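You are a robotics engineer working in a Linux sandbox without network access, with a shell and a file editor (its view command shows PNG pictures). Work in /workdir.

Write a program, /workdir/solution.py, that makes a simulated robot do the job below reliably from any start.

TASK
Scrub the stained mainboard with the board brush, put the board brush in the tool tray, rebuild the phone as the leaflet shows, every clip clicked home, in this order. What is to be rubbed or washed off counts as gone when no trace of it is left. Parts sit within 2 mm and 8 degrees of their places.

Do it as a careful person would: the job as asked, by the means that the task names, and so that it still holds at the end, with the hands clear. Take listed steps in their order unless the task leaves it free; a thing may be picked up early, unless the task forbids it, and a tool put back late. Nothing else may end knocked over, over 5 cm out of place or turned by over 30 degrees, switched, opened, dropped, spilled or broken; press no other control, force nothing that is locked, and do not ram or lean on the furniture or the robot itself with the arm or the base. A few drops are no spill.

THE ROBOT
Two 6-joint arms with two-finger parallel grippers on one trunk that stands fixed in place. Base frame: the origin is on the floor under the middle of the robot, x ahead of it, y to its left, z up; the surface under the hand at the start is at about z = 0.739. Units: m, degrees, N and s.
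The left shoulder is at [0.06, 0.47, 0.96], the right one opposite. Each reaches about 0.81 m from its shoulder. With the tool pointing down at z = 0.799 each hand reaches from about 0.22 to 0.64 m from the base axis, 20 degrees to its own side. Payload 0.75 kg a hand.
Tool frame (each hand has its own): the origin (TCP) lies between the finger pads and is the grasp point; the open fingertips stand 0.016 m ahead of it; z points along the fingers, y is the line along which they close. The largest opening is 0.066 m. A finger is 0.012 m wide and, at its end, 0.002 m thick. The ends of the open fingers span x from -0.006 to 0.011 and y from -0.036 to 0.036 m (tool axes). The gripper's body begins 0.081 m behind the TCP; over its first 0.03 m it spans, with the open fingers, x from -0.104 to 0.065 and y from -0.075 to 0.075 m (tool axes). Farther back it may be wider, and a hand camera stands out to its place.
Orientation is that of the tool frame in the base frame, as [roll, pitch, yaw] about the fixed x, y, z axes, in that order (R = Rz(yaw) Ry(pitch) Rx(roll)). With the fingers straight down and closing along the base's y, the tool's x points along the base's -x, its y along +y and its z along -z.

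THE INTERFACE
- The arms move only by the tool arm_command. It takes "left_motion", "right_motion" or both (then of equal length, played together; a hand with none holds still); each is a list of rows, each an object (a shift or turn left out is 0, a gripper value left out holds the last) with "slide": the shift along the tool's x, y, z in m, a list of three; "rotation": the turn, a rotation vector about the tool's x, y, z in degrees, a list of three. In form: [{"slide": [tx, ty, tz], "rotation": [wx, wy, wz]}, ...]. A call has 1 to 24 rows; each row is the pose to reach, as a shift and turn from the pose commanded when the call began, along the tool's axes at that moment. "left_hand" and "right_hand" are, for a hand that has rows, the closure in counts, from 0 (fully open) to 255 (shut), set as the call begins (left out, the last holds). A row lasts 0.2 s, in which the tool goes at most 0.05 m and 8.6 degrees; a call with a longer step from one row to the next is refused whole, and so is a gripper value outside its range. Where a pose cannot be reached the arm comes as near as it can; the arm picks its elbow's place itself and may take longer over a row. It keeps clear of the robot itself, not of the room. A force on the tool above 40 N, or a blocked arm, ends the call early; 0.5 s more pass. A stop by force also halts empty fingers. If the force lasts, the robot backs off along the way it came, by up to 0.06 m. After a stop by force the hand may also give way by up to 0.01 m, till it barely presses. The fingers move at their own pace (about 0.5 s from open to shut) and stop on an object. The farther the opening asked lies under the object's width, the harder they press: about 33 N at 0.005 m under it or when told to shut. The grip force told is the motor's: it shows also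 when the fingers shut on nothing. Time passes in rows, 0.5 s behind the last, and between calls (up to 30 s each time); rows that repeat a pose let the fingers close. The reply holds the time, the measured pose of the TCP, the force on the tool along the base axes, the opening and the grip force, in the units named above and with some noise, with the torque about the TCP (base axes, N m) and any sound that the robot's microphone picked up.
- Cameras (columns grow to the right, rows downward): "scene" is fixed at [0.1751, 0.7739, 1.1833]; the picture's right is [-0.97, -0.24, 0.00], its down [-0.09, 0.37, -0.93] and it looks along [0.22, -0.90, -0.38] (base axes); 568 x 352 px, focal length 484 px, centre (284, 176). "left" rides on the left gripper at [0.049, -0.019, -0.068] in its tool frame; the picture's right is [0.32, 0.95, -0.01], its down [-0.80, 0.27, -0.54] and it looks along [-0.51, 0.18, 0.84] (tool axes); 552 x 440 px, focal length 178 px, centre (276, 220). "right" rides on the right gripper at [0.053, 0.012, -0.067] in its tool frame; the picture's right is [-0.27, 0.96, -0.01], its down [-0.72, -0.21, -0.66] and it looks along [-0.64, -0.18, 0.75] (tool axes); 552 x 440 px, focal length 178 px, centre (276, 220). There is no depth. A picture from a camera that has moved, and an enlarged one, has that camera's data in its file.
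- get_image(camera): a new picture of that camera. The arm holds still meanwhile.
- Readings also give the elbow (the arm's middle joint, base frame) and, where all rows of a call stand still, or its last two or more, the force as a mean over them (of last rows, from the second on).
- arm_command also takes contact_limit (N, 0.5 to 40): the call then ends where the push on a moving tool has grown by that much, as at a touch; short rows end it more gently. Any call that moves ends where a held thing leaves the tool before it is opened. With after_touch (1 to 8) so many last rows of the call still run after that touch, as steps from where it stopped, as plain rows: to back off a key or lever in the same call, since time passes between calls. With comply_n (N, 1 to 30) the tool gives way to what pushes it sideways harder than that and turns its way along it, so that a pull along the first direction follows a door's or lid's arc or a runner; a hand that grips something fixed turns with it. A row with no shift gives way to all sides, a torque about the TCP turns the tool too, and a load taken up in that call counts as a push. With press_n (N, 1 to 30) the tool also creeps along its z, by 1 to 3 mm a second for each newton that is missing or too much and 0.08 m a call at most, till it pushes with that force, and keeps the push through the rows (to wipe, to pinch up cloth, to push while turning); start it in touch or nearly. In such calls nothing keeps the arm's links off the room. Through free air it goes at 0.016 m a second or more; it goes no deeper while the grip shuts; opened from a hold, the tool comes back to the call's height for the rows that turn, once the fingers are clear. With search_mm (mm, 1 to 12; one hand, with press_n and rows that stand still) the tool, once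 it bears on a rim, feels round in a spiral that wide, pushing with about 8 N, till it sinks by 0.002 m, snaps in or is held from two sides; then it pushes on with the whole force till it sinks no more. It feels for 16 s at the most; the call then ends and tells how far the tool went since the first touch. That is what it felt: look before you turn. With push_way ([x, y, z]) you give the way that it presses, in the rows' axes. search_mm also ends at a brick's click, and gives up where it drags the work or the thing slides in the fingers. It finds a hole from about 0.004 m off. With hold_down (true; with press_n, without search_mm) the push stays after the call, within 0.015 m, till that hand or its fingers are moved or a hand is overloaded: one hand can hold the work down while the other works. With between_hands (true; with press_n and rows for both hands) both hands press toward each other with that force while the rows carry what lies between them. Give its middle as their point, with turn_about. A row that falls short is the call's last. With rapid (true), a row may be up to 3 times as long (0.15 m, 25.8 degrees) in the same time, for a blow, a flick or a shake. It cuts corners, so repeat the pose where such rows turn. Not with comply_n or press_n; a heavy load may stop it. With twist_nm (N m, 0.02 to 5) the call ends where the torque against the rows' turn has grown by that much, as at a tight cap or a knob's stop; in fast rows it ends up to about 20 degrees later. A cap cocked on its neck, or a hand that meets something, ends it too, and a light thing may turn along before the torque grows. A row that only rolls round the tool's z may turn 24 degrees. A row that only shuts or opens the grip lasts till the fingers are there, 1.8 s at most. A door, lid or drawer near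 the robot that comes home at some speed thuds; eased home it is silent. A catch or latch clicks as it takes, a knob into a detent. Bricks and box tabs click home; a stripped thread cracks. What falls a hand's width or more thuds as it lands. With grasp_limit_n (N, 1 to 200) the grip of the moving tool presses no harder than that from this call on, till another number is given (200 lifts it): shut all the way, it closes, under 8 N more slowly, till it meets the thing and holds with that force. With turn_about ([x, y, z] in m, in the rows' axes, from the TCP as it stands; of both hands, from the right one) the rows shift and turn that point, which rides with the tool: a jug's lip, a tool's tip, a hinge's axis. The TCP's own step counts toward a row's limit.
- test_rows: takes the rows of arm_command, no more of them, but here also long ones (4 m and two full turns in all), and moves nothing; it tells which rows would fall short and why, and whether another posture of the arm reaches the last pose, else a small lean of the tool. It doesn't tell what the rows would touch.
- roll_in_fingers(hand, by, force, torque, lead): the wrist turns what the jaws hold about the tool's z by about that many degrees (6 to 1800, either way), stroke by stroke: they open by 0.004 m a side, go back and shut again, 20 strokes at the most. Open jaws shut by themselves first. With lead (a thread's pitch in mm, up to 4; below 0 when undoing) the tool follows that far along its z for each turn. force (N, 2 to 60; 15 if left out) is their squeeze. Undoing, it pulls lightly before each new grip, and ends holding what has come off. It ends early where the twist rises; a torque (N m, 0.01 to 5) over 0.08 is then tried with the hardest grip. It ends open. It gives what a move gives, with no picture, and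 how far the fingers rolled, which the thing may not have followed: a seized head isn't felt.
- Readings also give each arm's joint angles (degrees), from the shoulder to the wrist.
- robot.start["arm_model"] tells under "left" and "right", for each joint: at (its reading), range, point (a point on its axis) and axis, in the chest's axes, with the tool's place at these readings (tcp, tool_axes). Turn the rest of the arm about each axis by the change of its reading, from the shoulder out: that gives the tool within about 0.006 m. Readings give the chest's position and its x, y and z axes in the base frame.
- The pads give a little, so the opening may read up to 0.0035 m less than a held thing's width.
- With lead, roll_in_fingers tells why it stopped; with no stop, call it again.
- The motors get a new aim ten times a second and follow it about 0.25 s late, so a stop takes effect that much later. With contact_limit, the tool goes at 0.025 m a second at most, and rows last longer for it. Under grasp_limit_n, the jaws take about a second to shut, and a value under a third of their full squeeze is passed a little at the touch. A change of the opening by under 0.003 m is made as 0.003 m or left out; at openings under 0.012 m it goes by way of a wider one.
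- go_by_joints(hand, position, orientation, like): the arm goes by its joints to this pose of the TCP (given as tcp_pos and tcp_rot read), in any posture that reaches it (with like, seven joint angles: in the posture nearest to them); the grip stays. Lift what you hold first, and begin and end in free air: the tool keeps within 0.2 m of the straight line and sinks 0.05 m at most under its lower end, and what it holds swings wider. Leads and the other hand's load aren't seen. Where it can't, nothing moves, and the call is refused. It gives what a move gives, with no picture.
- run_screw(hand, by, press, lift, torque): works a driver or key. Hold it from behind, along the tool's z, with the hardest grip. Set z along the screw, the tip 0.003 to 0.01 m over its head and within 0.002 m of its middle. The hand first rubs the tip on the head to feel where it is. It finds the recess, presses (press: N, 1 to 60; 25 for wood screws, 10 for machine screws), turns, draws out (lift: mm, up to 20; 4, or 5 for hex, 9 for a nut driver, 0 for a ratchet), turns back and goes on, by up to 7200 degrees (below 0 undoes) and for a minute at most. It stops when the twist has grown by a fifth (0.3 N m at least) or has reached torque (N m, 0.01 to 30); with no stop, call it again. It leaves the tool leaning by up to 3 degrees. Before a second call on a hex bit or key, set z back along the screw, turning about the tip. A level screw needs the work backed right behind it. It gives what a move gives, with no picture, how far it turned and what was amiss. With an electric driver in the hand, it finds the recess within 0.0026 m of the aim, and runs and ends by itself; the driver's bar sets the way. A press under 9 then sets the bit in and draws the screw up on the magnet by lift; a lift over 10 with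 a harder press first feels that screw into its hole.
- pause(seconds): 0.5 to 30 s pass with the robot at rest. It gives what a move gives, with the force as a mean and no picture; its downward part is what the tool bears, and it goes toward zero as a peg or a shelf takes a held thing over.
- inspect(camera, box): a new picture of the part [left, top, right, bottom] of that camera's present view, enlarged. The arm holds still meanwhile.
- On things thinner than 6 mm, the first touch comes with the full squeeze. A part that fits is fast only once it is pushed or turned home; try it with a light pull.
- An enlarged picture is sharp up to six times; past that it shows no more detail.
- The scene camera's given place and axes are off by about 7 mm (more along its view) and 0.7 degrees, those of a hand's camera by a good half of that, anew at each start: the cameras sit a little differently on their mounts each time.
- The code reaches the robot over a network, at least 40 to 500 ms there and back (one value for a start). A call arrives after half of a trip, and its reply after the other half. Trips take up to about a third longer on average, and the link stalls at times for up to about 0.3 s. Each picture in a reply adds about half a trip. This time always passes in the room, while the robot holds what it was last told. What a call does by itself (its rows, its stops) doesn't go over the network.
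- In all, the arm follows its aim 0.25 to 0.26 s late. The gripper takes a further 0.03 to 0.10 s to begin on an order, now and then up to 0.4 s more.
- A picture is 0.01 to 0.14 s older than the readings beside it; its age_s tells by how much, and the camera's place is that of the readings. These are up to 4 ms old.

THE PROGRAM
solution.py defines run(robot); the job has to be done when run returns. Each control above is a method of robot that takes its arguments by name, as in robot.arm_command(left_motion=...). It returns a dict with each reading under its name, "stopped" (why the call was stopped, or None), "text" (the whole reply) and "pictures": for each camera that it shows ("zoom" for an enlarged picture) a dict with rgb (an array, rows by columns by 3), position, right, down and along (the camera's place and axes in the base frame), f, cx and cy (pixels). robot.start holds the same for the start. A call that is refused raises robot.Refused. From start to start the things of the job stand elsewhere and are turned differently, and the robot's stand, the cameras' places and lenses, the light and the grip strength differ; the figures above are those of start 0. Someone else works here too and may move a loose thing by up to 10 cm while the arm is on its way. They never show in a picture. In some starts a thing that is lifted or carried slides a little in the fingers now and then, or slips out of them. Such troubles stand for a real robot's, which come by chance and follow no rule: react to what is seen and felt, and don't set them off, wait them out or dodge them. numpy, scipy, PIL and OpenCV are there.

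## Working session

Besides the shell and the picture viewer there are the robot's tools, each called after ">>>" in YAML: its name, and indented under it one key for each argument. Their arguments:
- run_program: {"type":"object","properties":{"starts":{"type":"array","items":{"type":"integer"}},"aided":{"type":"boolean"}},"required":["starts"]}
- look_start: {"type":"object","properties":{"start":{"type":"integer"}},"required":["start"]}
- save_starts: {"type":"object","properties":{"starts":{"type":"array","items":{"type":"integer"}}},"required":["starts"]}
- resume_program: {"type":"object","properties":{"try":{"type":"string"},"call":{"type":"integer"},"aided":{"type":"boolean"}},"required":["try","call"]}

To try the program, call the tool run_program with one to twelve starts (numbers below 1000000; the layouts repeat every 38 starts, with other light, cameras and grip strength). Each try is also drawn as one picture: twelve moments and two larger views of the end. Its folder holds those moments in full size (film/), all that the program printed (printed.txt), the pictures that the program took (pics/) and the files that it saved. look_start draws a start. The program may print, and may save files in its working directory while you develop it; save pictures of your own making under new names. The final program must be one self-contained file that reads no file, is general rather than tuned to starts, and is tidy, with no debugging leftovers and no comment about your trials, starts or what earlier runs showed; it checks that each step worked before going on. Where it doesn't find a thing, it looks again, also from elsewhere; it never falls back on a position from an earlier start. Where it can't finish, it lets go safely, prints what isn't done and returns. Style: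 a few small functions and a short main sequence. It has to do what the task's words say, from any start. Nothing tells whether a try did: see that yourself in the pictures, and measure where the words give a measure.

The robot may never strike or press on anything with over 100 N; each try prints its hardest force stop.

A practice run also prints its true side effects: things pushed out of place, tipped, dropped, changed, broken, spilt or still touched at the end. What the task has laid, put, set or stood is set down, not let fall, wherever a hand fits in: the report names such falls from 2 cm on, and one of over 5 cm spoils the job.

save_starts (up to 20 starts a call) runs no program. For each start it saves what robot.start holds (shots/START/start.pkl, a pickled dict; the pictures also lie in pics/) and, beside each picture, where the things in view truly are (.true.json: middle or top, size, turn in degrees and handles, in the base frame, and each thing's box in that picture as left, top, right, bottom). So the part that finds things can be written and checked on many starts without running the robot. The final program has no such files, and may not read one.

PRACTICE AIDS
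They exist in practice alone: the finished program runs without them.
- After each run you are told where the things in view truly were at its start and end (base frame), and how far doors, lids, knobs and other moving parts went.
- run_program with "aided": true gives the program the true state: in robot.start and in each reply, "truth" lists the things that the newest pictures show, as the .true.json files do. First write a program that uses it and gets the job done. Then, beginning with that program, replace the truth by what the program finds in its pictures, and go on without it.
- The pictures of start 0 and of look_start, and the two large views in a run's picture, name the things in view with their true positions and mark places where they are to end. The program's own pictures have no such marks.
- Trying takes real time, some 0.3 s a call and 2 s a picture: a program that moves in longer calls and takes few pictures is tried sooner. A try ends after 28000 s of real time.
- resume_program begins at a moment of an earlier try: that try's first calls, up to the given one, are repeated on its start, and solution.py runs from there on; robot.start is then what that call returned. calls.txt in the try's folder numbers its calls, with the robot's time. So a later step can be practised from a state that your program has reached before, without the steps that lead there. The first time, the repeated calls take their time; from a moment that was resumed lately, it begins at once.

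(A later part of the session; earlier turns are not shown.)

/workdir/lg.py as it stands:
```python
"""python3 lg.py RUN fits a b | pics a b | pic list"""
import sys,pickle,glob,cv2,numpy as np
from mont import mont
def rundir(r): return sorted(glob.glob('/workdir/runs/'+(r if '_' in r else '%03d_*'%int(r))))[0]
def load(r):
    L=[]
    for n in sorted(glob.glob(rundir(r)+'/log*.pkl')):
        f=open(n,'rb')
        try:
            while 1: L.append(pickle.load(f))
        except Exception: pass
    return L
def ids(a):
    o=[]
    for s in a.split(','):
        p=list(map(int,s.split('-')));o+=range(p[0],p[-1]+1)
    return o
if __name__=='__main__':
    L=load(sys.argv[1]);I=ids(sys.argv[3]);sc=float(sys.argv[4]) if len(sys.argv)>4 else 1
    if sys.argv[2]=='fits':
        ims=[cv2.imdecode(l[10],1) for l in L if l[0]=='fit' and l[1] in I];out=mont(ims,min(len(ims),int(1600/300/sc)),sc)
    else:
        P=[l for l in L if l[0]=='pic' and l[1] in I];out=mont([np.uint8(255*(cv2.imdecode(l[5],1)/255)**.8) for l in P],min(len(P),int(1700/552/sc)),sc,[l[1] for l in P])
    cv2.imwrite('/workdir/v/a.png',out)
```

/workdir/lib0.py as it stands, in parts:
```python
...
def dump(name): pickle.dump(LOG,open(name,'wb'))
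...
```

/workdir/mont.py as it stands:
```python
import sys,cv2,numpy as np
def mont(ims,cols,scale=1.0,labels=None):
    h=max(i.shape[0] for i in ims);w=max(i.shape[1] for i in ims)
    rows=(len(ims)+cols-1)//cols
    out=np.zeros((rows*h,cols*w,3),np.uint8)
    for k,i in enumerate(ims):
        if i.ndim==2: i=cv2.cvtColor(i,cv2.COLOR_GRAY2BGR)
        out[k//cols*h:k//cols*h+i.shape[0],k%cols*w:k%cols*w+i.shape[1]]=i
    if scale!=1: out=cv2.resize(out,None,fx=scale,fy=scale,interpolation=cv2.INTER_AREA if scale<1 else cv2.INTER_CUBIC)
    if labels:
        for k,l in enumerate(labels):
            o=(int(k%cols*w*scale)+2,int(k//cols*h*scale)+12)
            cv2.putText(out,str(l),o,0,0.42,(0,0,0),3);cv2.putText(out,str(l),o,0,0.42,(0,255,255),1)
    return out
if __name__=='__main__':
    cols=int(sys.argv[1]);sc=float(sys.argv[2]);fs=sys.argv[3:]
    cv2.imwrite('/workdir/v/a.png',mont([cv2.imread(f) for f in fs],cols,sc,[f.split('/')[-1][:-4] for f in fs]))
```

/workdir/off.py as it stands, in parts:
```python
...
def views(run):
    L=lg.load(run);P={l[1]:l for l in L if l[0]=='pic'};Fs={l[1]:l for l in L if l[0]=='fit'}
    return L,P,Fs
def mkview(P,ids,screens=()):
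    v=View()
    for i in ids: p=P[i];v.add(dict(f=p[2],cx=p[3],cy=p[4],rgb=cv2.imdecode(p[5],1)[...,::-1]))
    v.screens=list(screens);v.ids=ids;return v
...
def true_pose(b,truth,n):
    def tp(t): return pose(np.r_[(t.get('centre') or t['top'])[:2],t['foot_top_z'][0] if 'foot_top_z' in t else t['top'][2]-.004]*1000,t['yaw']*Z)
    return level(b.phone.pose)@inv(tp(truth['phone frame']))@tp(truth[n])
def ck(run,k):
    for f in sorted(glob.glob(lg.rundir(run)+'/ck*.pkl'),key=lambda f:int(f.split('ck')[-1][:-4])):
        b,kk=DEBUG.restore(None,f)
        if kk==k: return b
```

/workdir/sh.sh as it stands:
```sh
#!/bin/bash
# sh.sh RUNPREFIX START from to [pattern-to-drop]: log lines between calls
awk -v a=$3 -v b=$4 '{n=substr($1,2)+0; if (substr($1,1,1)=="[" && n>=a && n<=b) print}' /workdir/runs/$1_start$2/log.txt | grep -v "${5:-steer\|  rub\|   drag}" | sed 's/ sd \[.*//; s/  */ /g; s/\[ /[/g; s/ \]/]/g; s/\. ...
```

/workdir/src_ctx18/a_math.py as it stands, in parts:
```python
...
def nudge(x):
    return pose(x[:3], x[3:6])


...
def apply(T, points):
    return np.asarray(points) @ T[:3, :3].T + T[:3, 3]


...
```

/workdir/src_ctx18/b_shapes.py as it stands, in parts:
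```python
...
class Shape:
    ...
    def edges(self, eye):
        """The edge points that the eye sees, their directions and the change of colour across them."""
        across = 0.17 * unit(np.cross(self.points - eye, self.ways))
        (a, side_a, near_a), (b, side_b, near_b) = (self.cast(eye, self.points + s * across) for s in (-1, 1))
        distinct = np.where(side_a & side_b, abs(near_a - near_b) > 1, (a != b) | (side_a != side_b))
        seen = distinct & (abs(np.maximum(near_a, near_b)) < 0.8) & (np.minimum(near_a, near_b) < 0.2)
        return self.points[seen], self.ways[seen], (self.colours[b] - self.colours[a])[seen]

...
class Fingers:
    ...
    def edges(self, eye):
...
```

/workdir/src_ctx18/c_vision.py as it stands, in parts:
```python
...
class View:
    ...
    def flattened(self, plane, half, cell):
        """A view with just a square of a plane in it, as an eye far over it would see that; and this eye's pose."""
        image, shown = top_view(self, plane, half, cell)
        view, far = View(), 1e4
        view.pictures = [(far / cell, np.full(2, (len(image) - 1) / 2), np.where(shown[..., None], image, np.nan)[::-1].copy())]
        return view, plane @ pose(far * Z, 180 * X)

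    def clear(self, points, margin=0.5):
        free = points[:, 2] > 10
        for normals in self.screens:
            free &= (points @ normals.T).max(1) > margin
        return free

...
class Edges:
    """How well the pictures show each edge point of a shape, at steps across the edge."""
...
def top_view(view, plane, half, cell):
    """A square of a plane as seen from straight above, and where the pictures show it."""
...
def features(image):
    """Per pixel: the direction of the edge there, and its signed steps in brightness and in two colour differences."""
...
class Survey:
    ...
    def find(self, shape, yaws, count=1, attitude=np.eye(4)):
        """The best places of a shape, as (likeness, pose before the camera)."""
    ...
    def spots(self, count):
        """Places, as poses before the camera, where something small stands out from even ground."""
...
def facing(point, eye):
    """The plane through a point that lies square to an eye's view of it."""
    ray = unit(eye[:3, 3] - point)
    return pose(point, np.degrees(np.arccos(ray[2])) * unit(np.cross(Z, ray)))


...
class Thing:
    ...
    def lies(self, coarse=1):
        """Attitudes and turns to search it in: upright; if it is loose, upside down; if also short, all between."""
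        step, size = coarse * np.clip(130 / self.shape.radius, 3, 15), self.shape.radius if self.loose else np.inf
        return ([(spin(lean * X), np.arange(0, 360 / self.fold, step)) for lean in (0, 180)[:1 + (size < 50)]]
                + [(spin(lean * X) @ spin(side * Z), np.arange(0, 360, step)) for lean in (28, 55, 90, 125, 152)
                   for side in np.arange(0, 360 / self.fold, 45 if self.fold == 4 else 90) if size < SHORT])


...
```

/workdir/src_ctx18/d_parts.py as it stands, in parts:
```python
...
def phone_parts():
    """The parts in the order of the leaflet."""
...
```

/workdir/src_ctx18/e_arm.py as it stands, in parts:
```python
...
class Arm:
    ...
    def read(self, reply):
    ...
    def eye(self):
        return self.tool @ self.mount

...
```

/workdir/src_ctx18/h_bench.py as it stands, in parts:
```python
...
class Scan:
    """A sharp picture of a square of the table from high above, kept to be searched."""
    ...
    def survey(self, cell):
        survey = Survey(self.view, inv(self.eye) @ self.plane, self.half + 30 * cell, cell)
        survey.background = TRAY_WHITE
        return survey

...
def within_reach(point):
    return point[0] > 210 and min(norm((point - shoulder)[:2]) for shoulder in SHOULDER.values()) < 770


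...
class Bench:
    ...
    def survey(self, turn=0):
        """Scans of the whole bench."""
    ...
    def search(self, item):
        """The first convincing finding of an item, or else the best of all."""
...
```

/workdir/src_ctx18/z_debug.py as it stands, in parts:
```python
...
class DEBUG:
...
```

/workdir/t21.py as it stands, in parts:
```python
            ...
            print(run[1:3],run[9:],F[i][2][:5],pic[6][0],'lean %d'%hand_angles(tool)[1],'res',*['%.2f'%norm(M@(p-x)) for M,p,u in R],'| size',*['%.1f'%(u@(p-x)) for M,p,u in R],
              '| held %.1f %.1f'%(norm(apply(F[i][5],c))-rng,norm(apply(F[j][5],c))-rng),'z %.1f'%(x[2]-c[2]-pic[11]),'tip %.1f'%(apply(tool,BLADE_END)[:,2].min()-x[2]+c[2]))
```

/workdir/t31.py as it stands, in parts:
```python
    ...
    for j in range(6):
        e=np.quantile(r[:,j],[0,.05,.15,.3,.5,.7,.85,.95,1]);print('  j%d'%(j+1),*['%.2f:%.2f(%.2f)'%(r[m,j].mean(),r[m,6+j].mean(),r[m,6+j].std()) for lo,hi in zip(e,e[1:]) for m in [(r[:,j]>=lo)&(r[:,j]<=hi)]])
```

View /workdir/v/a.png

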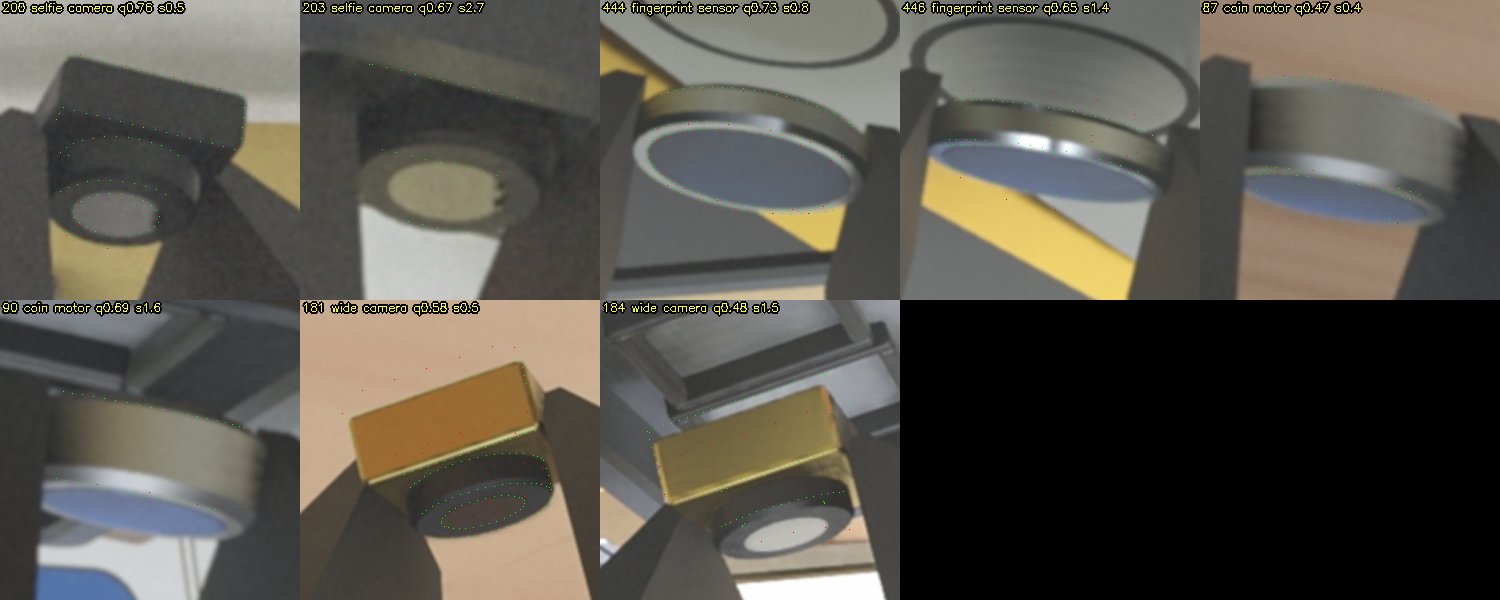

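```bash
cd /workdir && cat > t86.py <<'E'
"""dataset of consecutive load checks"""
from off import *
import re,pickle
D=[]
for d in sorted(glob.glob('runs/04[367]_*')):
    if '046_start19' in d: continue
    L,P,F=views(d[5:]);prev=None;ld=None
    for l in open(d+'/log.txt'):
        if '] SHUT' in l: prev=None;ld=None
        m=re.search(r'\]\s+load (\S+) (\S+)',l)
        if m: ld=(float(m[1]),float(m[2]));continue
        m=re.match(r'\[\d+ \d+s\]\s+fit (\d+)',l)
        if m and ld and 'held' in l:
            f=F[int(m[1])];ids=f[3][-1:]
            cur=dict(run=d[5:8]+':'+d[14:],id=f[1],name=f[2],pic=P[ids[0]][:6],screens=f[4],T=f[5],S=f[6],move=f[7],q=f[8],ld=ld,prev=prev and prev['k'],k=len(D))
            D.append(cur);prev=cur;ld=None
    del L,P,F
pickle.dump(D,open('loads.pkl','wb'));print(len(D))
E
timeout 400 python3 -u t86.py
cat > t87.py <<'E'
from off import *
import pickle
D=pickle.load(open('loads.pkl','rb'));parts={p.name:p for p in phone_parts()}
def V(d): return mkview({0:d['pic']},[0],d['screens'])
def imprint(view,shape,T):
    plane=facing(apply(T,shape.face/2*Z),np.eye(4));cell=shape.radius/60;half=shape.radius*1.3+2
    image,shown=top_view(view,plane,half,cell)
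    C=apply(T,shape.hull);C=apply(inv(plane),C*(plane[:3,3]@plane[:3,2]/(C@plane[:3,2]))[:,None])
    mask=np.zeros(shown.shape,np.uint8);cv2.fillConvexPoly(mask,cv2.convexHull(np.int32(C[:,:2]/cell+len(mask)/2)),1)
    return features(image)[...,:2],(cv2.dilate(mask,np.ones((7,7)))>0)&shown,image
if __name__=='__main__':
  out=[]
  for d in D:
    if d['prev'] is None or d['name'] not in parts or not parts[d['name']].small: continue
    p=D[d['prev']];sh=parts[d['name']].shape;T=p['T']@nudge(p['move'])
    va,vb=V(p),V(d);va.screens=vb.screens=[]
    a,m,ia=imprint(va,sh,T);b,m2,ib=imprint(vb,sh,T)
    plane=facing(apply(T,sh.face/2*Z),np.eye(4));g=(np.indices(m.shape)[::-1].reshape(2,-1).T-len(m)/2)*sh.radius/60
    m=m&m2&V(p).clear(apply(plane,np.c_[g,0*g[:,0]]),.8).reshape(m.shape)
    a=a*m[...,None];s=(a*b).sum()/np.sqrt((a*a).sum()*((b*b).sum(2)*m).sum())
    out.append((s,d['k'],ia,ib))
  pickle.dump([(s,k,np.uint8((ia-12).clip(0,255)),np.uint8((ib-12).clip(0,255))) for s,k,ia,ib in out],open('sim.pkl','wb'))
  S=np.array([o[0] for o in out]);fl=np.array([D[o[1]]['ld'][1]>max(.4,D[o[1]]['ld'][0]+.15) for o in out])
  print(np.histogram(S[~fl],np.arange(0,1.01,.1))[0],np.histogram(S[fl],np.arange(0,1.01,.1))[0])
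E
timeout 300 python3 -u t87.py
```

```text
1796
[  0   2   1   5   6  18  36 106 184 112] [ 2  2 11  5  4  4  4  3  2  0]
```

```bash
cd /workdir && cat > t88.py <<'E'
import pickle,cv2,numpy as np
from mont import mont
D=pickle.load(open('loads.pkl','rb'));O=sorted(pickle.load(open('sim.pkl','rb')),key=lambda o:o[0]);ims=[]
for s,k,a,b in O:
    d=D[k];fl=d['ld'][1]>max(.4,d['ld'][0]+.15)
    if fl and s>.25 or s<.47:
        im=np.hstack([cv2.resize(np.uint8(255*(x[20:-20,20:-20,::-1]/255)**.6),(112,112)) for x in(a,b)]).copy()
        cv2.putText(im,'%.2f %s %.2f %.2f'%(s,'SLID' if fl else '',*d['ld']),(2,10),0,.38,(0,0,255) if fl else (0,255,0));ims.append(im)
cv2.imwrite('v/a.png',mont(ims,7,1))
E
timeout 100 python3 -u t88.py
```

```text
(no output)
```

View /workdir/v/a.png

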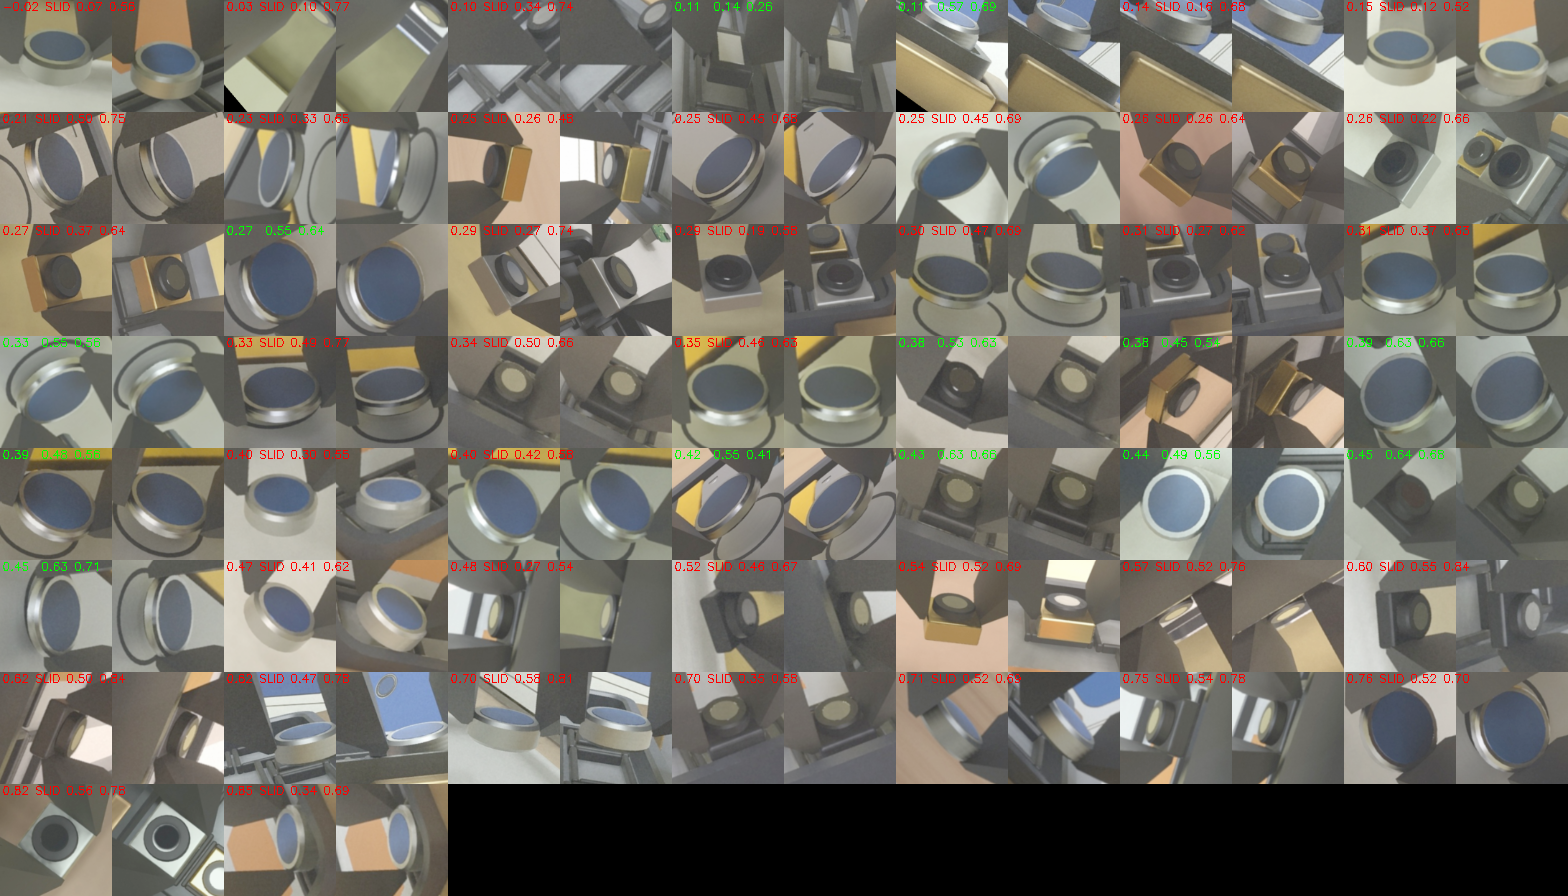

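```bash
cd /workdir && cat > t89.py <<'E'
from t87 import *
O={k:s for s,k,a,b in pickle.load(open('sim.pkl','rb'))};R=[]
for d in D:
    if d['prev'] is None or d['name'] not in parts: continue
    p=D[d['prev']];sh=parts[d['name']].shape;T=d['T'];va,vb=V(p),V(d);va.screens=vb.screens
    a,b=(Edges(v,sh.edges(inv(T)[:3,3]),T,1.5,0.12).score.ravel() for v in(va,vb))
    c=np.corrcoef(a,b)[0,1] if len(a)==len(b)>0 else -1
    R.append((O.get(d['k'],-1),c,d['ld'][1]>max(.4,d['ld'][0]+.15),d['k']))
R=np.array(R);sm=R[:,0]>-1;fl=R[:,2]>0
print('unequal',(R[:,1]==-1).sum(),len(R))
print(' '.join('%.2f:%.2f'%tuple(r[:2]) for r in sorted(R[sm&fl].tolist())))
B=np.arange(0,1.01,.1)
print(np.histogram(R[sm&~fl,1].clip(0),B)[0],np.histogram(R[~sm&~fl,1].clip(0),B)[0])
for r in sorted(R[~sm&fl].tolist(),key=lambda r:r[1])[-14:]: d=D[int(r[3])];print('%.2f'%r[1],d['run'],d['id'],d['name'],d['ld'],d['move'])
E
timeout 300 python3 -u t89.py
```

```text
unequal 1 1129
-0.02:-0.10 0.03:0.05 0.10:0.12 0.14:-0.07 0.15:0.01 0.21:0.21 0.23:0.14 0.25:0.02 0.25:0.11 0.25:0.19 0.26:0.16 0.26:0.11 0.27:0.09 0.29:0.00 0.29:0.14 0.30:0.23 0.31:0.22 0.31:0.19 0.33:0.06 0.34:0.15 0.35:0.34 0.40:0.26 0.40:0.41 0.47:0.47 0.48:0.10 0.52:0.54 0.54:0.34 0.57:0.53 0.60:0.54 0.62:0.60 0.62:0.33 0.70:0.57 0.70:0.67 0.71:0.63 0.75:0.72 0.76:0.60 0.82:0.72 0.85:0.79
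[  2   1   2   6   9  33  60 130 136  91] [  2   3   2   4  11  21  86 141 194 133]
0.36 047:325 339 board shield (0.0, 0.94) [-0.08  1.61  0.97 -0.3   0.16  0.41]
0.37 046:281 383 board shield (0.2, 0.9) [-0.19  2.54  0.74 -0.88  0.19  0.56]
0.37 047:325 341 board shield (0.0, 0.94) [ 0.02  0.99  0.3   0.15  0.24 -0.39]
0.38 047:333 463 back cover (0.0, 0.77) [ 1.19  0.8   1.23  0.78 -0.72  0.87]
0.43 046:295 473 back cover (0.55, 0.77) [ 0.13  0.87  1.38  0.55 -1.39  0.85]
0.50 047:325 401 back cover (0.07, 0.76) [-0.31  0.84  1.83  0.93 -0.59  0.88]
0.51 046:269 428 back cover (0.0, 0.77) [ 1.47  0.19  1.55  0.89 -0.95  0.3 ]
0.51 046:283 374 back cover (0.4, 0.76) [-1.15 -0.94  1.19  0.03 -0.86 -0.81]
0.52 047:324 282 link ribbon (0.76, 0.94) [-0.08  0.16 -1.19  1.23  0.07 -0.06]
0.63 046:276 356 back cover (0.25, 0.74) [-0.71  0.91  1.7   0.78 -0.73  0.98]
0.65 043:164 391 flat battery (0.7, 0.96) [ 0.    0.    0.01 -0.03 -0.06 -0.  ]
0.67 043:164 389 flat battery (0.54, 0.84) [-0.47  0.37  1.51 -0.46 -4.19  2.54]
0.86 047:316 483 back cover (0.49, 0.68) [-0.43  1.28  2.15  2.8  -0.28  1.18]
0.89 047:314 318 link ribbon (0.73, 0.92) [-0.96  0.43  1.72 -0.5   0.76 -0.44]
```

```bash
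cd /workdir && cat > t90.py <<'E'
"""rank of the true cameras among the scans' candidates, with and without a dense search"""
from off import *
import time
def scans_of(run):
    L=lg.load(run,) ;P={l[1]:l for l in L if l[0]=='pic' and l[1]<130};out=[]
    for l in [l for l in L if l[0]=='scan' and 60<l[1]<185][:12]:
        s=Scan.__new__(Scan);s.plane,s.half=l[5],l[6]
        s.view,eye=mkview(P,l[2],l[3]).flattened(inv(l[4])@s.plane,s.half+35,.7);s.eye=l[4]@eye;s.spots=s.survey(1.6).spots(8);out.append(s)
    return out
def rank(found,p):
    pts=[]
    for lk,T in sorted(found,key=first,reverse=True):
        if within_reach(T[:3,3]) and all(norm((T[:3,3]-q)[:2])>12 for q in pts):
            if norm((T[:3,3]-p)[:2])<15: return '%d(%.2f)'%(len(pts),lk)
            pts.append(T[:3,3])
    return '-'
if __name__=='__main__':
  for run in sys.argv[1:]:
    S=scans_of(run);b=ck(run,0);o=[]
    for p in phone_parts()[3:5]:
        if p.name not in DEBUG.truth: continue
        t=true_pose(b,DEBUG.truth,p.name)[:3,3];t0=time.time()
        A=[f for s in S for f in s.find(p)];t1=time.time()
        B=[(l,s.eye@T) for s in S for l,T in s.survey(1).find(p.shape,p.lies(1.6)[0][1],2)]
        o+=[p.name[:4],rank(A,t),rank(B,t),rank(A+B,t)]
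    print(run,*o,'%.1f %.1f'%(t1-t0,time.time()-t1))
E
(timeout 280 python3 -u t90.py 047_start340 047_start337 047_start325 047_start330 047_start333 047_start304 & timeout 280 python3 -u t90.py 047_start316 047_start308 047_start324 047_start311 047_start314 046_start287; wait)
```

```text
047_start316 wide 0(0.81) 2(0.58) 0(0.81) main 0(0.86) 2(0.72) 0(0.86) 4.7 1.2
047_start340 wide - 1(0.58) 3(0.58) main 0(0.84) 2(0.63) 1(0.84) 4.8 1.4
047_start308 wide 0(0.74) 2(0.62) 0(0.74) main 0(0.82) 0(0.87) 0(0.87) 5.1 1.3
047_start337 wide 0(0.79) 0(0.83) 0(0.83) main 0(0.87) 12(0.40) 0(0.87) 4.8 1.4
047_start325 wide 8(0.40) 8(0.45) 11(0.45) main 0(0.89) 1(0.75) 0(0.89) 5.1 1.3
047_start324 wide 2(0.64) 2(0.67) 2(0.67) main 0(0.82) 0(0.87) 0(0.87) 5.0 1.3
047_start330 wide 0(0.71) 0(0.71) 0(0.71) main 0(0.77) 1(0.77) 1(0.77) 4.9 1.3
047_start311 wide 0(0.71) 0(0.69) 0(0.71) main 0(0.80) 2(0.72) 0(0.80) 4.9 1.3
047_start314 wide 0(0.69) 1(0.63) 1(0.69) main 0(0.89) 2(0.59) 0(0.89) 5.1 1.4
047_start333 wide 0(0.76) 2(0.67) 0(0.76) main 0(0.90) 1(0.82) 0(0.90) 5.2 1.4
047_start304 wide 0(0.73) 0(0.71) 0(0.73) main 0(0.79) 3(0.65) 0(0.79) 5.3 1.4
046_start287 wide 8(0.45) 7(0.45) 10(0.45) main 0(0.85) 1(0.77) 1(0.85) 5.1 1.4
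```

```bash
cd /workdir && W=150 ./sh.sh 047 311 3330 3520 "  rub\|   drag\|CHANGES\|steer\| load \|main q\|main held" | tail -32; W=130 ./sh.sh 047 309 2575 2720 "  rub\|   drag\|CHANGES\|steer\| load \| fit " | head -30
```

```text
[3353] fit 413 r phone frame q 0.68 s 0.9 [0.1 0.02 0.11 -0 -0.06 0.]
[3367] touch right [0.24 -0.48 -0.43] height -0.51
[3369] TEXT ['heard: snap']
[3370] press [45 13 -0.] [0.25 -0.15 -1.73] 7:-0.4/12 12:-1.5/16C 17:-1.7/22C
[3372] CHECKPOINT 6 main cpu 1649
[3378] INSPECT 414 main h280 score 1.55 like 2 [597.5 -22.9 2.7] off 1 tilt 2 yaw -164 true [602 -24.] 0 107.0
[3385] INSPECT 415 main h56 score 1.42 like 2 [598.3 -23.2 1.4] off 1 tilt 2 yaw -163 true [602 -24.] 0 107.0
[3392] plan main right direct [17 40 0.] [-268 40 -0.] 12.7 cost 5.2
[3400] fit 416 r main q 0.55 s 0.8 [-1.79 0.9 -1.56 -0.05 -0.08 0.51]
[3403] fit 417 r main q 0.52 s 0.5 [-0.63 0.05 -0.51 -0.01 0.06 -0.08]
[3407] fit 418 r main q 0.56 s 0.9 [-1.01 0.49 -0.56 0.01 -0.13 -0.16]
[3413] FEEL main -0.44 lean 40 right [-10 -10.4 8.7]
[3417] fit 419 r main q 0.58 s 0.9 [-0.99 0.16 -0.23 -0.01 -0.09 -0.21]
[3430] before [-0.07 -0.42 -0.26 1.36 2.24 0.39] low 1.28 [1.8 0.4 -0.7]
[3431] SHUT main 12.3 of 12.7
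[3432] fit 420 r main held q 0.70 s 1.1 [0.36 -0.01 0.24 -0.47 -0.97 -0.2]
[3433] rose 16.5
[3435] fit 421 r main held q 0.75 s 0.5 [0.66 -0.05 0.32 0.11 0.04 -0.36]
[3439] fit 422 r phone frame q 0.29 s 4.1 [-4 0.53 0.24 -0.19 0.38 0.34]
[3443] fit 423 r phone frame q 0.39 s 4.4 [-3.68 -0.73 2.29 0.18 0.26 -0.29]
[3448] fit 424 r main held q 0.74 s 0.4 [1.05 -0.13 -0.48 -0.02 -1.01 -0.16]
[3448] fit 425 r phone frame q 0.22 s 3.1 [-0.28 -0.02 -0.9 -0.08 0.19 0.35]
[3473] fit 426 r main held q 0.53 s 1.8 [1.23 -0.1 0.59 -0.15 1.15 0.05]
[3473] fit 427 r phone frame q 0.00 s 8.9 [0.98 0.59 2.16 0.03 0.71 0.04]
[3473] hover [0.43 0.31 5.05 0.6 0.7 0.16] [7.3 4.4 -0.7]
[3479] fit 428 r phone frame q 0.47 s 5.9 [1.38 1.6 2.22 0.22 0.22 0.48]
[3483] fit 429 r phone frame q 0.43 s 4.2 [-0.87 -0.08 0.15 -0.02 0.14 -0.33]
[3487] fit 430 r phone frame q 0.00 s 15.1 [-0.23 -0.01 -0.8 -0.07 1.5 -0.26]
[3487] MISFIT 431 main q 0.71 c 0.00 [0.4 -0.1 2.5 0.1 1.1 -0.2] [-63.3 21.2 9 -90.] tilt 2
[3491] fit 432 r phone frame q 0.00 s 9.1 [-0.22 0.39 0.56 -0.22 0.71 -0.35]
[3495] fit 433 r phone frame q 0.52 s 3.1 [-0.07 0.32 0.25 0.08 -0.06 -0.22]
[3509] 1726, in touch
[2588] touch left [-0.19 -0.06 1.25] height 1.24
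[2589] TEXT ['heard: snap']
[2590] press [-47 25 -0.] [0.45 0.18 -1.68] 7:-1.5/11C 12:-1.7/15C
[2592] CHECKPOINT 7 mainboard cpu 497
[2598] INSPECT 338 mainboard h88 score 1.34 like 2 [572 248.8 10.3] off 1 tilt 3 yaw -103 true [570 248.] 4 -103.0
[2605] plan mainboard left STOP [-13 0 0.] [-6 -3 0.] 33.0 cost 6.0
[2623] before [1.24 -0.15 2.84 0.13 0.08 -0.09] low -2.65 [-1.6 0.6 3.8]
[2624] SHUT mainboard 40.0 of 33.0
[2626] rose 9.5
[2629] TROUBLE the mainboard does not come away freely
[2638] INSPECT 343 mainboard h88 score 1.30 like 2 [566.6 251.4 10.6] off 1 tilt 4 yaw -103 true [565 250.] 4 -103.0
[2645] plan mainboard left STOP [-193 -25 -0.] [-157 -21 -0.] 33.0 cost 9.3
[2664] before [-0.45 1.11 0.93 -0.02 0.02 -0.24] low -0.75 [-2.2 1.2 4.]
[2665] SHUT mainboard 39.8 of 33.0
[2668] rose 11.5
[2671] TROUBLE the mainboard does not come away freely
[2681] INSPECT 348 mainboard h88 score 1.30 like 2 [562.8 254.3 10.2] off 1 tilt 4 yaw -103 true [561 253.] 4 -103.0
[2688] plan mainboard left STOP [-13 20 0.] [-13 16 0.] 33.0 cost 11.5
[2713] before [-1.2 -0.36 0.56 0.11 -0.46 -0.03] low -0.19 [2.2 -0.7 -1.5]
[2714] SHUT mainboard 39.8 of 33.0
[2716] TEXT ['stopped in row 6 (left hand): the held thing left the tool; the commanded pose is now the measured one']
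[2716] TROUBLE stopped in row 6 (left hand): the held thing left the tool; the commanded pose is now the measured one
```

```bash
cd /workdir && diff -rq src src_ctx18; cat > t91.py <<'E'
import sys;sys.argv=['','043,044,046,047']
from t80 import *
for r in R:
    if 'shield' in r['name'] and r['stage'] in('carry','hover'): print(r['run'],r['side'][0],'D' if r['direct'] else 'S',int(r['a'][1]),r['w'],'z%.0f'%r['where'][1][2] if r['where'] else '','DROP' if 'left the' in str(r['out']) else '',end=' | ')
E
timeout 100 python3 -u t91.py
```

```text
043:154 r S -5 42.8 z15  | 043:154 l S 0 32.4 z-0 DROP | 043:154 r D 5 32.4 z-0  | 043:158 r S 5 32.4 z16  | 043:158 l D 5 32.4 z2  | 043:159 r D 5 32.4 z14  | 043:160 r S 0 32.4 z11  | 043:160 l D -10 32.4 z-0  | 043:161 r D 15 32.4 z12  | 043:164 r S 0 32.4 z14  | 043:164 r D 45 32.4 z2  | 043:167 r S 0 32.4 z14  | 043:167 l D -20 32.4 z1 DROP | 043:167 l D 20 32.4 z0 DROP | 043:167 l S 10 42.8 z0  | 043:167 l D 20 32.4 z0  | 043:168 r S 15 32.4 z14  | 043:168 l D -20 32.4 z-0 DROP | 043:168 l D 30 42.8 z0 DROP | 043:168 l D 25 32.4 z28 DROP | 043:178 r D -5 32.4 z14  | 043:180 r S 0 32.4 z15  | 043:180 l D -25 32.4 z1  | 043:181 r S -15 32.4 z16  | 043:181 r D 35 42.8 z3 DROP | 044:193 r S 5 32.4 z21  | 044:193 l D 35 32.4 z4  | 044:198 r S 0 32.4 z13  | 044:198 l D 15 32.4 z-0  | 044:219 r S 0 32.4 z18  | 044:219 r D 35 42.8 z2 DROP | 046:267 r D -20 32.4 z11  | 046:269 r S 0 32.4 z15  | 046:269 l D 35 32.4 z1 DROP | 046:269 l D -40 32.4 z29  | 046:270 r S 5 32.4 z16  | 046:270 l D 25 32.4 z2 DROP | 046:276 r D 15 32.4 z14  | 046:278 r S 0 32.4 z13  | 046:278 r D 45 32.4 z2  | 046:278 r D 45 32.4   | 046:278 r D 45 32.4 z0 DROP | 046:279 r D 10 32.4 z18  | 046:281 r S 0 32.4 z18  | 046:281 l D -20 32.4 z2 DROP | 046:281 l D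 -20 32.4 z0  | 046:283 r S 0 32.4 z19  | 046:283 l D 20 32.4 z3  | 046:295 r S 0 32.4 z16  | 046:295 r D 35 42.8 z2  | 047:304 r D 5 32.4 z14  | 047:308 r S 10 32.4 z22  | 047:308 l D 25 32.4 z4  | 047:309 r D 15 32.4 z12  | 047:314 r D 15 32.4 z16  | 047:316 r S 0 32.4 z12  | 047:316 r D 45 32.4 z2  | 047:324 r D -25 32.4 z12  | 047:325 r S 0 32.4 z14  | 047:325 l D -35 32.4 z2  | 047:330 r D -5 32.4 z12  | 047:333 r S 0 32.4 z17 DROP | 047:333 r S -10 32.4 z16  | 047:333 r S 5 32.4 z2  | 047:333 r D 35 42.8 z2 DROP | 047:337 r S 10 32.4 z15  | 047:337 l D 15 32.4 z1  | 
```

```bash
cd /workdir; cat > t92.py <<'E'
import glob,re
for f in sorted(glob.glob('runs/04[3467]_*/log.txt')):
    t=open(f).read().split('\n')
    for i,l in enumerate(t):
        if 'SHUT board shield' not in l: continue
        k=max(j for j in range(i) if '] plan ' in t[j]);tm=lambda x:int(re.match(r'\[\d+ (\d+)s',x)[1])
        low=re.search(r'low (\S+) \[(.*)\]',t[i-1])
        if not low or float(low[1])<-.9 or float(l.split()[-3])<20: continue
        j=next(j for j in range(i+1,len(t)) if re.search('TROUBLE|INSPECT|MISFIT',t[j]))
        hs=[re.search(r'\] .*?\[(.*?)\]',x)[1].split() for x in t[i:j] if 'held q' in x]
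        rose=[x.split()[-1] for x in t[i:j] if '] rose' in x]
        print(f[14:17],t[k].split('[')[2].split()[1],l.split()[-3],'low',low[1],'fz',low[2].split()[-1],'rose',*rose,'DROP' if 'left the' in t[j] else 'ok',tm(t[j])-tm(l),'|',' ; '.join(' '.join('%.1f'%float(v) for v in h[2:5]) for h in hs[:4]))
E
timeout 100 python3 -u t92.py
```

```text
154 -5. 42.1 low 5.95 fz 2.5 rose 21.0 ok 23 | 0.3 -0.3 -0.7
154 -15. 31.7 low 0.13 fz 5.2 rose DROP 2 | 0.1 -0.2 0.7
154 0. 31.7 low -0.06 fz 3.7 rose 19.8 DROP 5 | 0.5 -0.1 0.4
154 5. 31.7 low 0.31 fz 2.1 rose 22.9 ok 63 | 0.3 -0.4 0.2 ; 0.4 0.2 0.4 ; 0.6 -0.3 -0.5 ; 0.6 -0.8 -0.1
158 5. 32.0 low -0.69 fz -1. rose 19.7 ok 22 | -0.4 -0.2 -0.1
158 5. 31.6 low 0.08 fz 5.4 rose 21.3 ok 49 | 0.3 0.2 0.2 ; 0.5 -0.1 -0.2 ; 0.5 0.1 0.3 ; 0.4 -0.0 0.1
159 5. 31.7 low -0.44 fz -0.9 rose 20.7 ok 66 | 0.3 0.2 -0.1 ; 0.2 -0.1 -0.3 ; 0.5 -0.3 0.1 ; 0.8 0.2 -0.3
160 0. 31.8 low -0.66 fz -1.5 rose 22.8 ok 21 | 0.9 0.3 0.6
160 15. 31.5 low 0.31 fz 4.6 rose DROP 2 | 0.1 -0.5 -0.3
160 -10. 31.6 low 0.16 fz 6.8 rose 20.0 ok 71 | 0.4 -0.3 0.1 ; 0.4 0.1 -0.0 ; 0.5 0.1 -0.3 ; 1.2 -0.2 1.6
161 15. 31.7 low -0.36 fz -1.7 rose 23.2 ok 62 | 0.5 0.3 -0.4 ; 0.6 0.0 -0.1 ; 0.8 -0.3 -0.0 ; 1.2 0.6 0.5
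164 0. 31.8 low -0.65 fz -0.4 rose 19.5 ok 23 | 0.0 -0.1 0.1
164 45. 31.6 low -0.07 fz 6.1 rose 19.6 ok 51 | -0.3 -0.6 0.1 ; -0.1 0.0 -0.0 ; 0.2 1.0 0.1 ; 1.1 0.3 0.6
167 0. 31.7 low -0.60 fz -1.4 rose 21.4 ok 22 | 1.1 -0.4 -0.2
167 -20. 31.7 low -0.13 fz 7.1 rose 19.8 DROP 6 | 0.5 -0.3 0.2 ; 0.6 0.1 0.3
167 20. 31.7 low 0.02 fz 7.7 rose 19.7 DROP 9 | 0.3 0.1 -0.1 ; -0.1 0.2 0.1
167 10. 42.2 low 0.02 fz 5.4 rose 19.2 ok 17 | 0.6 -0.0 -0.4
167 20. 31.7 low 0.15 fz 5.4 rose 20.3 ok 50 | 0.5 0.0 0.2 ; 0.3 0.1 -0.0 ; 0.8 1.5 -0.1 ; 0.8 1.7 0.2
168 15. 31.8 low -0.83 fz 0.5 rose 21.3 ok 24 | 0.9 -0.1 0.3
168 -20. 31.6 low 0.02 fz 6.5 rose 19.2 DROP 14 | 0.3 -0.0 0.4 ; 0.3 -0.2 -0.2
168 20. 31.8 low 0.02 fz 5.3 rose DROP 3 | 0.2 -0.7 0.3
168 30. 42.2 low 0.07 fz 5.5 rose 17.5 DROP 16 | 0.1 -0.0 0.6 ; 0.3 -0.1 -1.6
168 25. 31.8 low 0.59 fz 4.7 rose 29.6 DROP 6 | 1.0 0.1 0.4 ; 0.8 -0.0 -0.1
178 -5. 31.7 low -0.76 fz -0.4 rose 19.7 ok 42 | 0.1 -0.3 -0.3 ; 0.0 0.0 0.0 ; 0.3 0.1 0.0 ; 0.2 -0.1 0.0
180 0. 31.7 low -0.42 fz -1.2 rose 20.3 ok 24 | -0.1 -0.4 0.3
180 -25. 31.7 low 0.04 fz 6. rose 19.6 ok 92 | 0.3 -0.3 -0.1 ; 0.3 -0.0 -0.0 ; 0.9 -0.7 -0.3 ; 1.0 -0.4 0.4
181 -15. 31.7 low -0.17 fz -2.4 rose 18.6 ok 34 | 0.9 0.4 -0.6
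181 35. 42.0 low -0.06 fz 6. rose 20.3 DROP 22 | 0.1 -0.5 -0.8 ; 0.1 0.4 1.8 ; 0.2 -0.1 1.2
193 35. 31.7 low -0.04 fz 6. rose 19.6 ok 49 | -0.2 -0.5 0.5 ; 0.4 1.0 -0.4 ; 0.5 0.0 0.2 ; 0.8 -0.5 -1.3
198 15. 31.6 low 0.12 fz 6.3 rose 19.9 ok 43 | 0.3 -0.5 0.3 ; 0.3 0.4 0.0 ; 0.8 0.5 -0.0 ; 0.7 -1.3 -0.2
219 35. 42.2 low -0.06 fz 4.8 rose 18.9 DROP 28 | 0.1 -0.3 -0.5 ; 0.1 0.3 1.5 ; 0.3 0.3 0.2
269 35. 31.5 low 0.36 fz 5.9 rose 21.2 DROP 10 | 0.7 0.6 -0.1 ; 0.5 -0.1 0.0
269 -40. 31.7 low -0.09 fz -1.3 rose 20.5 ok 60 | 0.5 -0.1 -0.6 ; 0.5 0.0 0.1 ; 0.4 -0.1 0.0 ; 0.5 0.1 0.1
270 5. 31.6 low -0.82 fz 1.1 rose 22.0 ok 24 | -0.1 0.3 0.1
270 25. 31.6 low 0.05 fz 5.7 rose 20.0 DROP 13 | 0.1 -0.9 0.5 ; -0.1 0.1 0.0
278 45. 31.9 low 0.06 fz 5.3 rose 19.0 ok 93 | -0.1 -1.0 0.1 ; -0.2 0.2 0.0 ; -0.2 -0.1 0.0 ; -0.2 -0.0 0.1
278 45. 31.9 low 0.25 fz 9.5 rose 18.0 ok 16 | 1.3 -0.1 -0.8 ; 2.4 0.7 3.7
278 45. 31.6 low -0.16 fz 12.9 rose 20.2 DROP 41 | 0.2 -0.2 0.1 ; -0.0 0.1 0.0 ; 0.0 0.3 0.1
281 -20. 31.7 low -0.02 fz 5.9 rose 23.2 DROP 7 | 0.6 -0.1 0.1 ; 0.7 -0.1 0.3
281 -20. 31.8 low 0.05 fz 5. rose 22.8 ok 74 | 0.5 -0.4 0.1 ; 0.5 -0.2 -0.2 ; 0.5 0.1 -0.1 ; 0.7 -0.9 0.2
283 20. 31.7 low 0.11 fz 3.3 rose 21.9 ok 55 | 0.6 0.2 0.2 ; -0.1 -0.6 0.2 ; 0.7 0.5 0.0 ; 0.4 -1.1 0.0
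295 35. 42.2 low -0.13 fz 4.8 rose 21.1 ok 50 | 0.0 -0.1 -0.6 ; 0.1 0.2 1.5 ; 0.1 -0.0 -0.1 ; 0.1 0.1 1.9
308 25. 31.7 low -0.00 fz 7.5 rose 20.7 ok 56 | -0.1 -1.0 0.9 ; -0.2 0.1 0.0 ; 0.3 0.8 -0.3 ; 1.2 0.4 -0.7
316 45. 31.8 low 0.30 fz 8.1 rose 16.3 ok 126 | 0.6 0.0 -0.1 ; 0.5 -0.2 0.1 ; 0.2 0.1 0.1 ; 0.9 1.5 0.5
325 -35. 31.7 low 0.13 fz 4.4 rose 18.1 ok 95 | 0.3 0.1 0.1 ; 0.2 -0.0 0.0 ; 0.4 -0.1 -0.1 ; 1.0 -0.3 0.2
333 -10. 31.6 low 7.53 fz 7. rose 22.6 ok 18 | 0.9 -0.2 0.4
333 5. 31.6 low 0.10 fz 5.5 rose 22.5 ok 16 | 0.3 -0.1 0.5
333 35. 42.1 low 0.08 fz 6.5 rose 21.8 DROP 19 | 0.3 -0.3 -0.5 ; 0.3 0.3 1.6 ; 0.1 0.0 0.1
337 15. 31.7 low 0.20 fz 8.2 rose 21.7 ok 74 | 0.7 0.4 0.1 ; 0.6 0.0 -0.0 ; 0.7 -0.1 0.1 ; 1.1 -0.1 0.5
```

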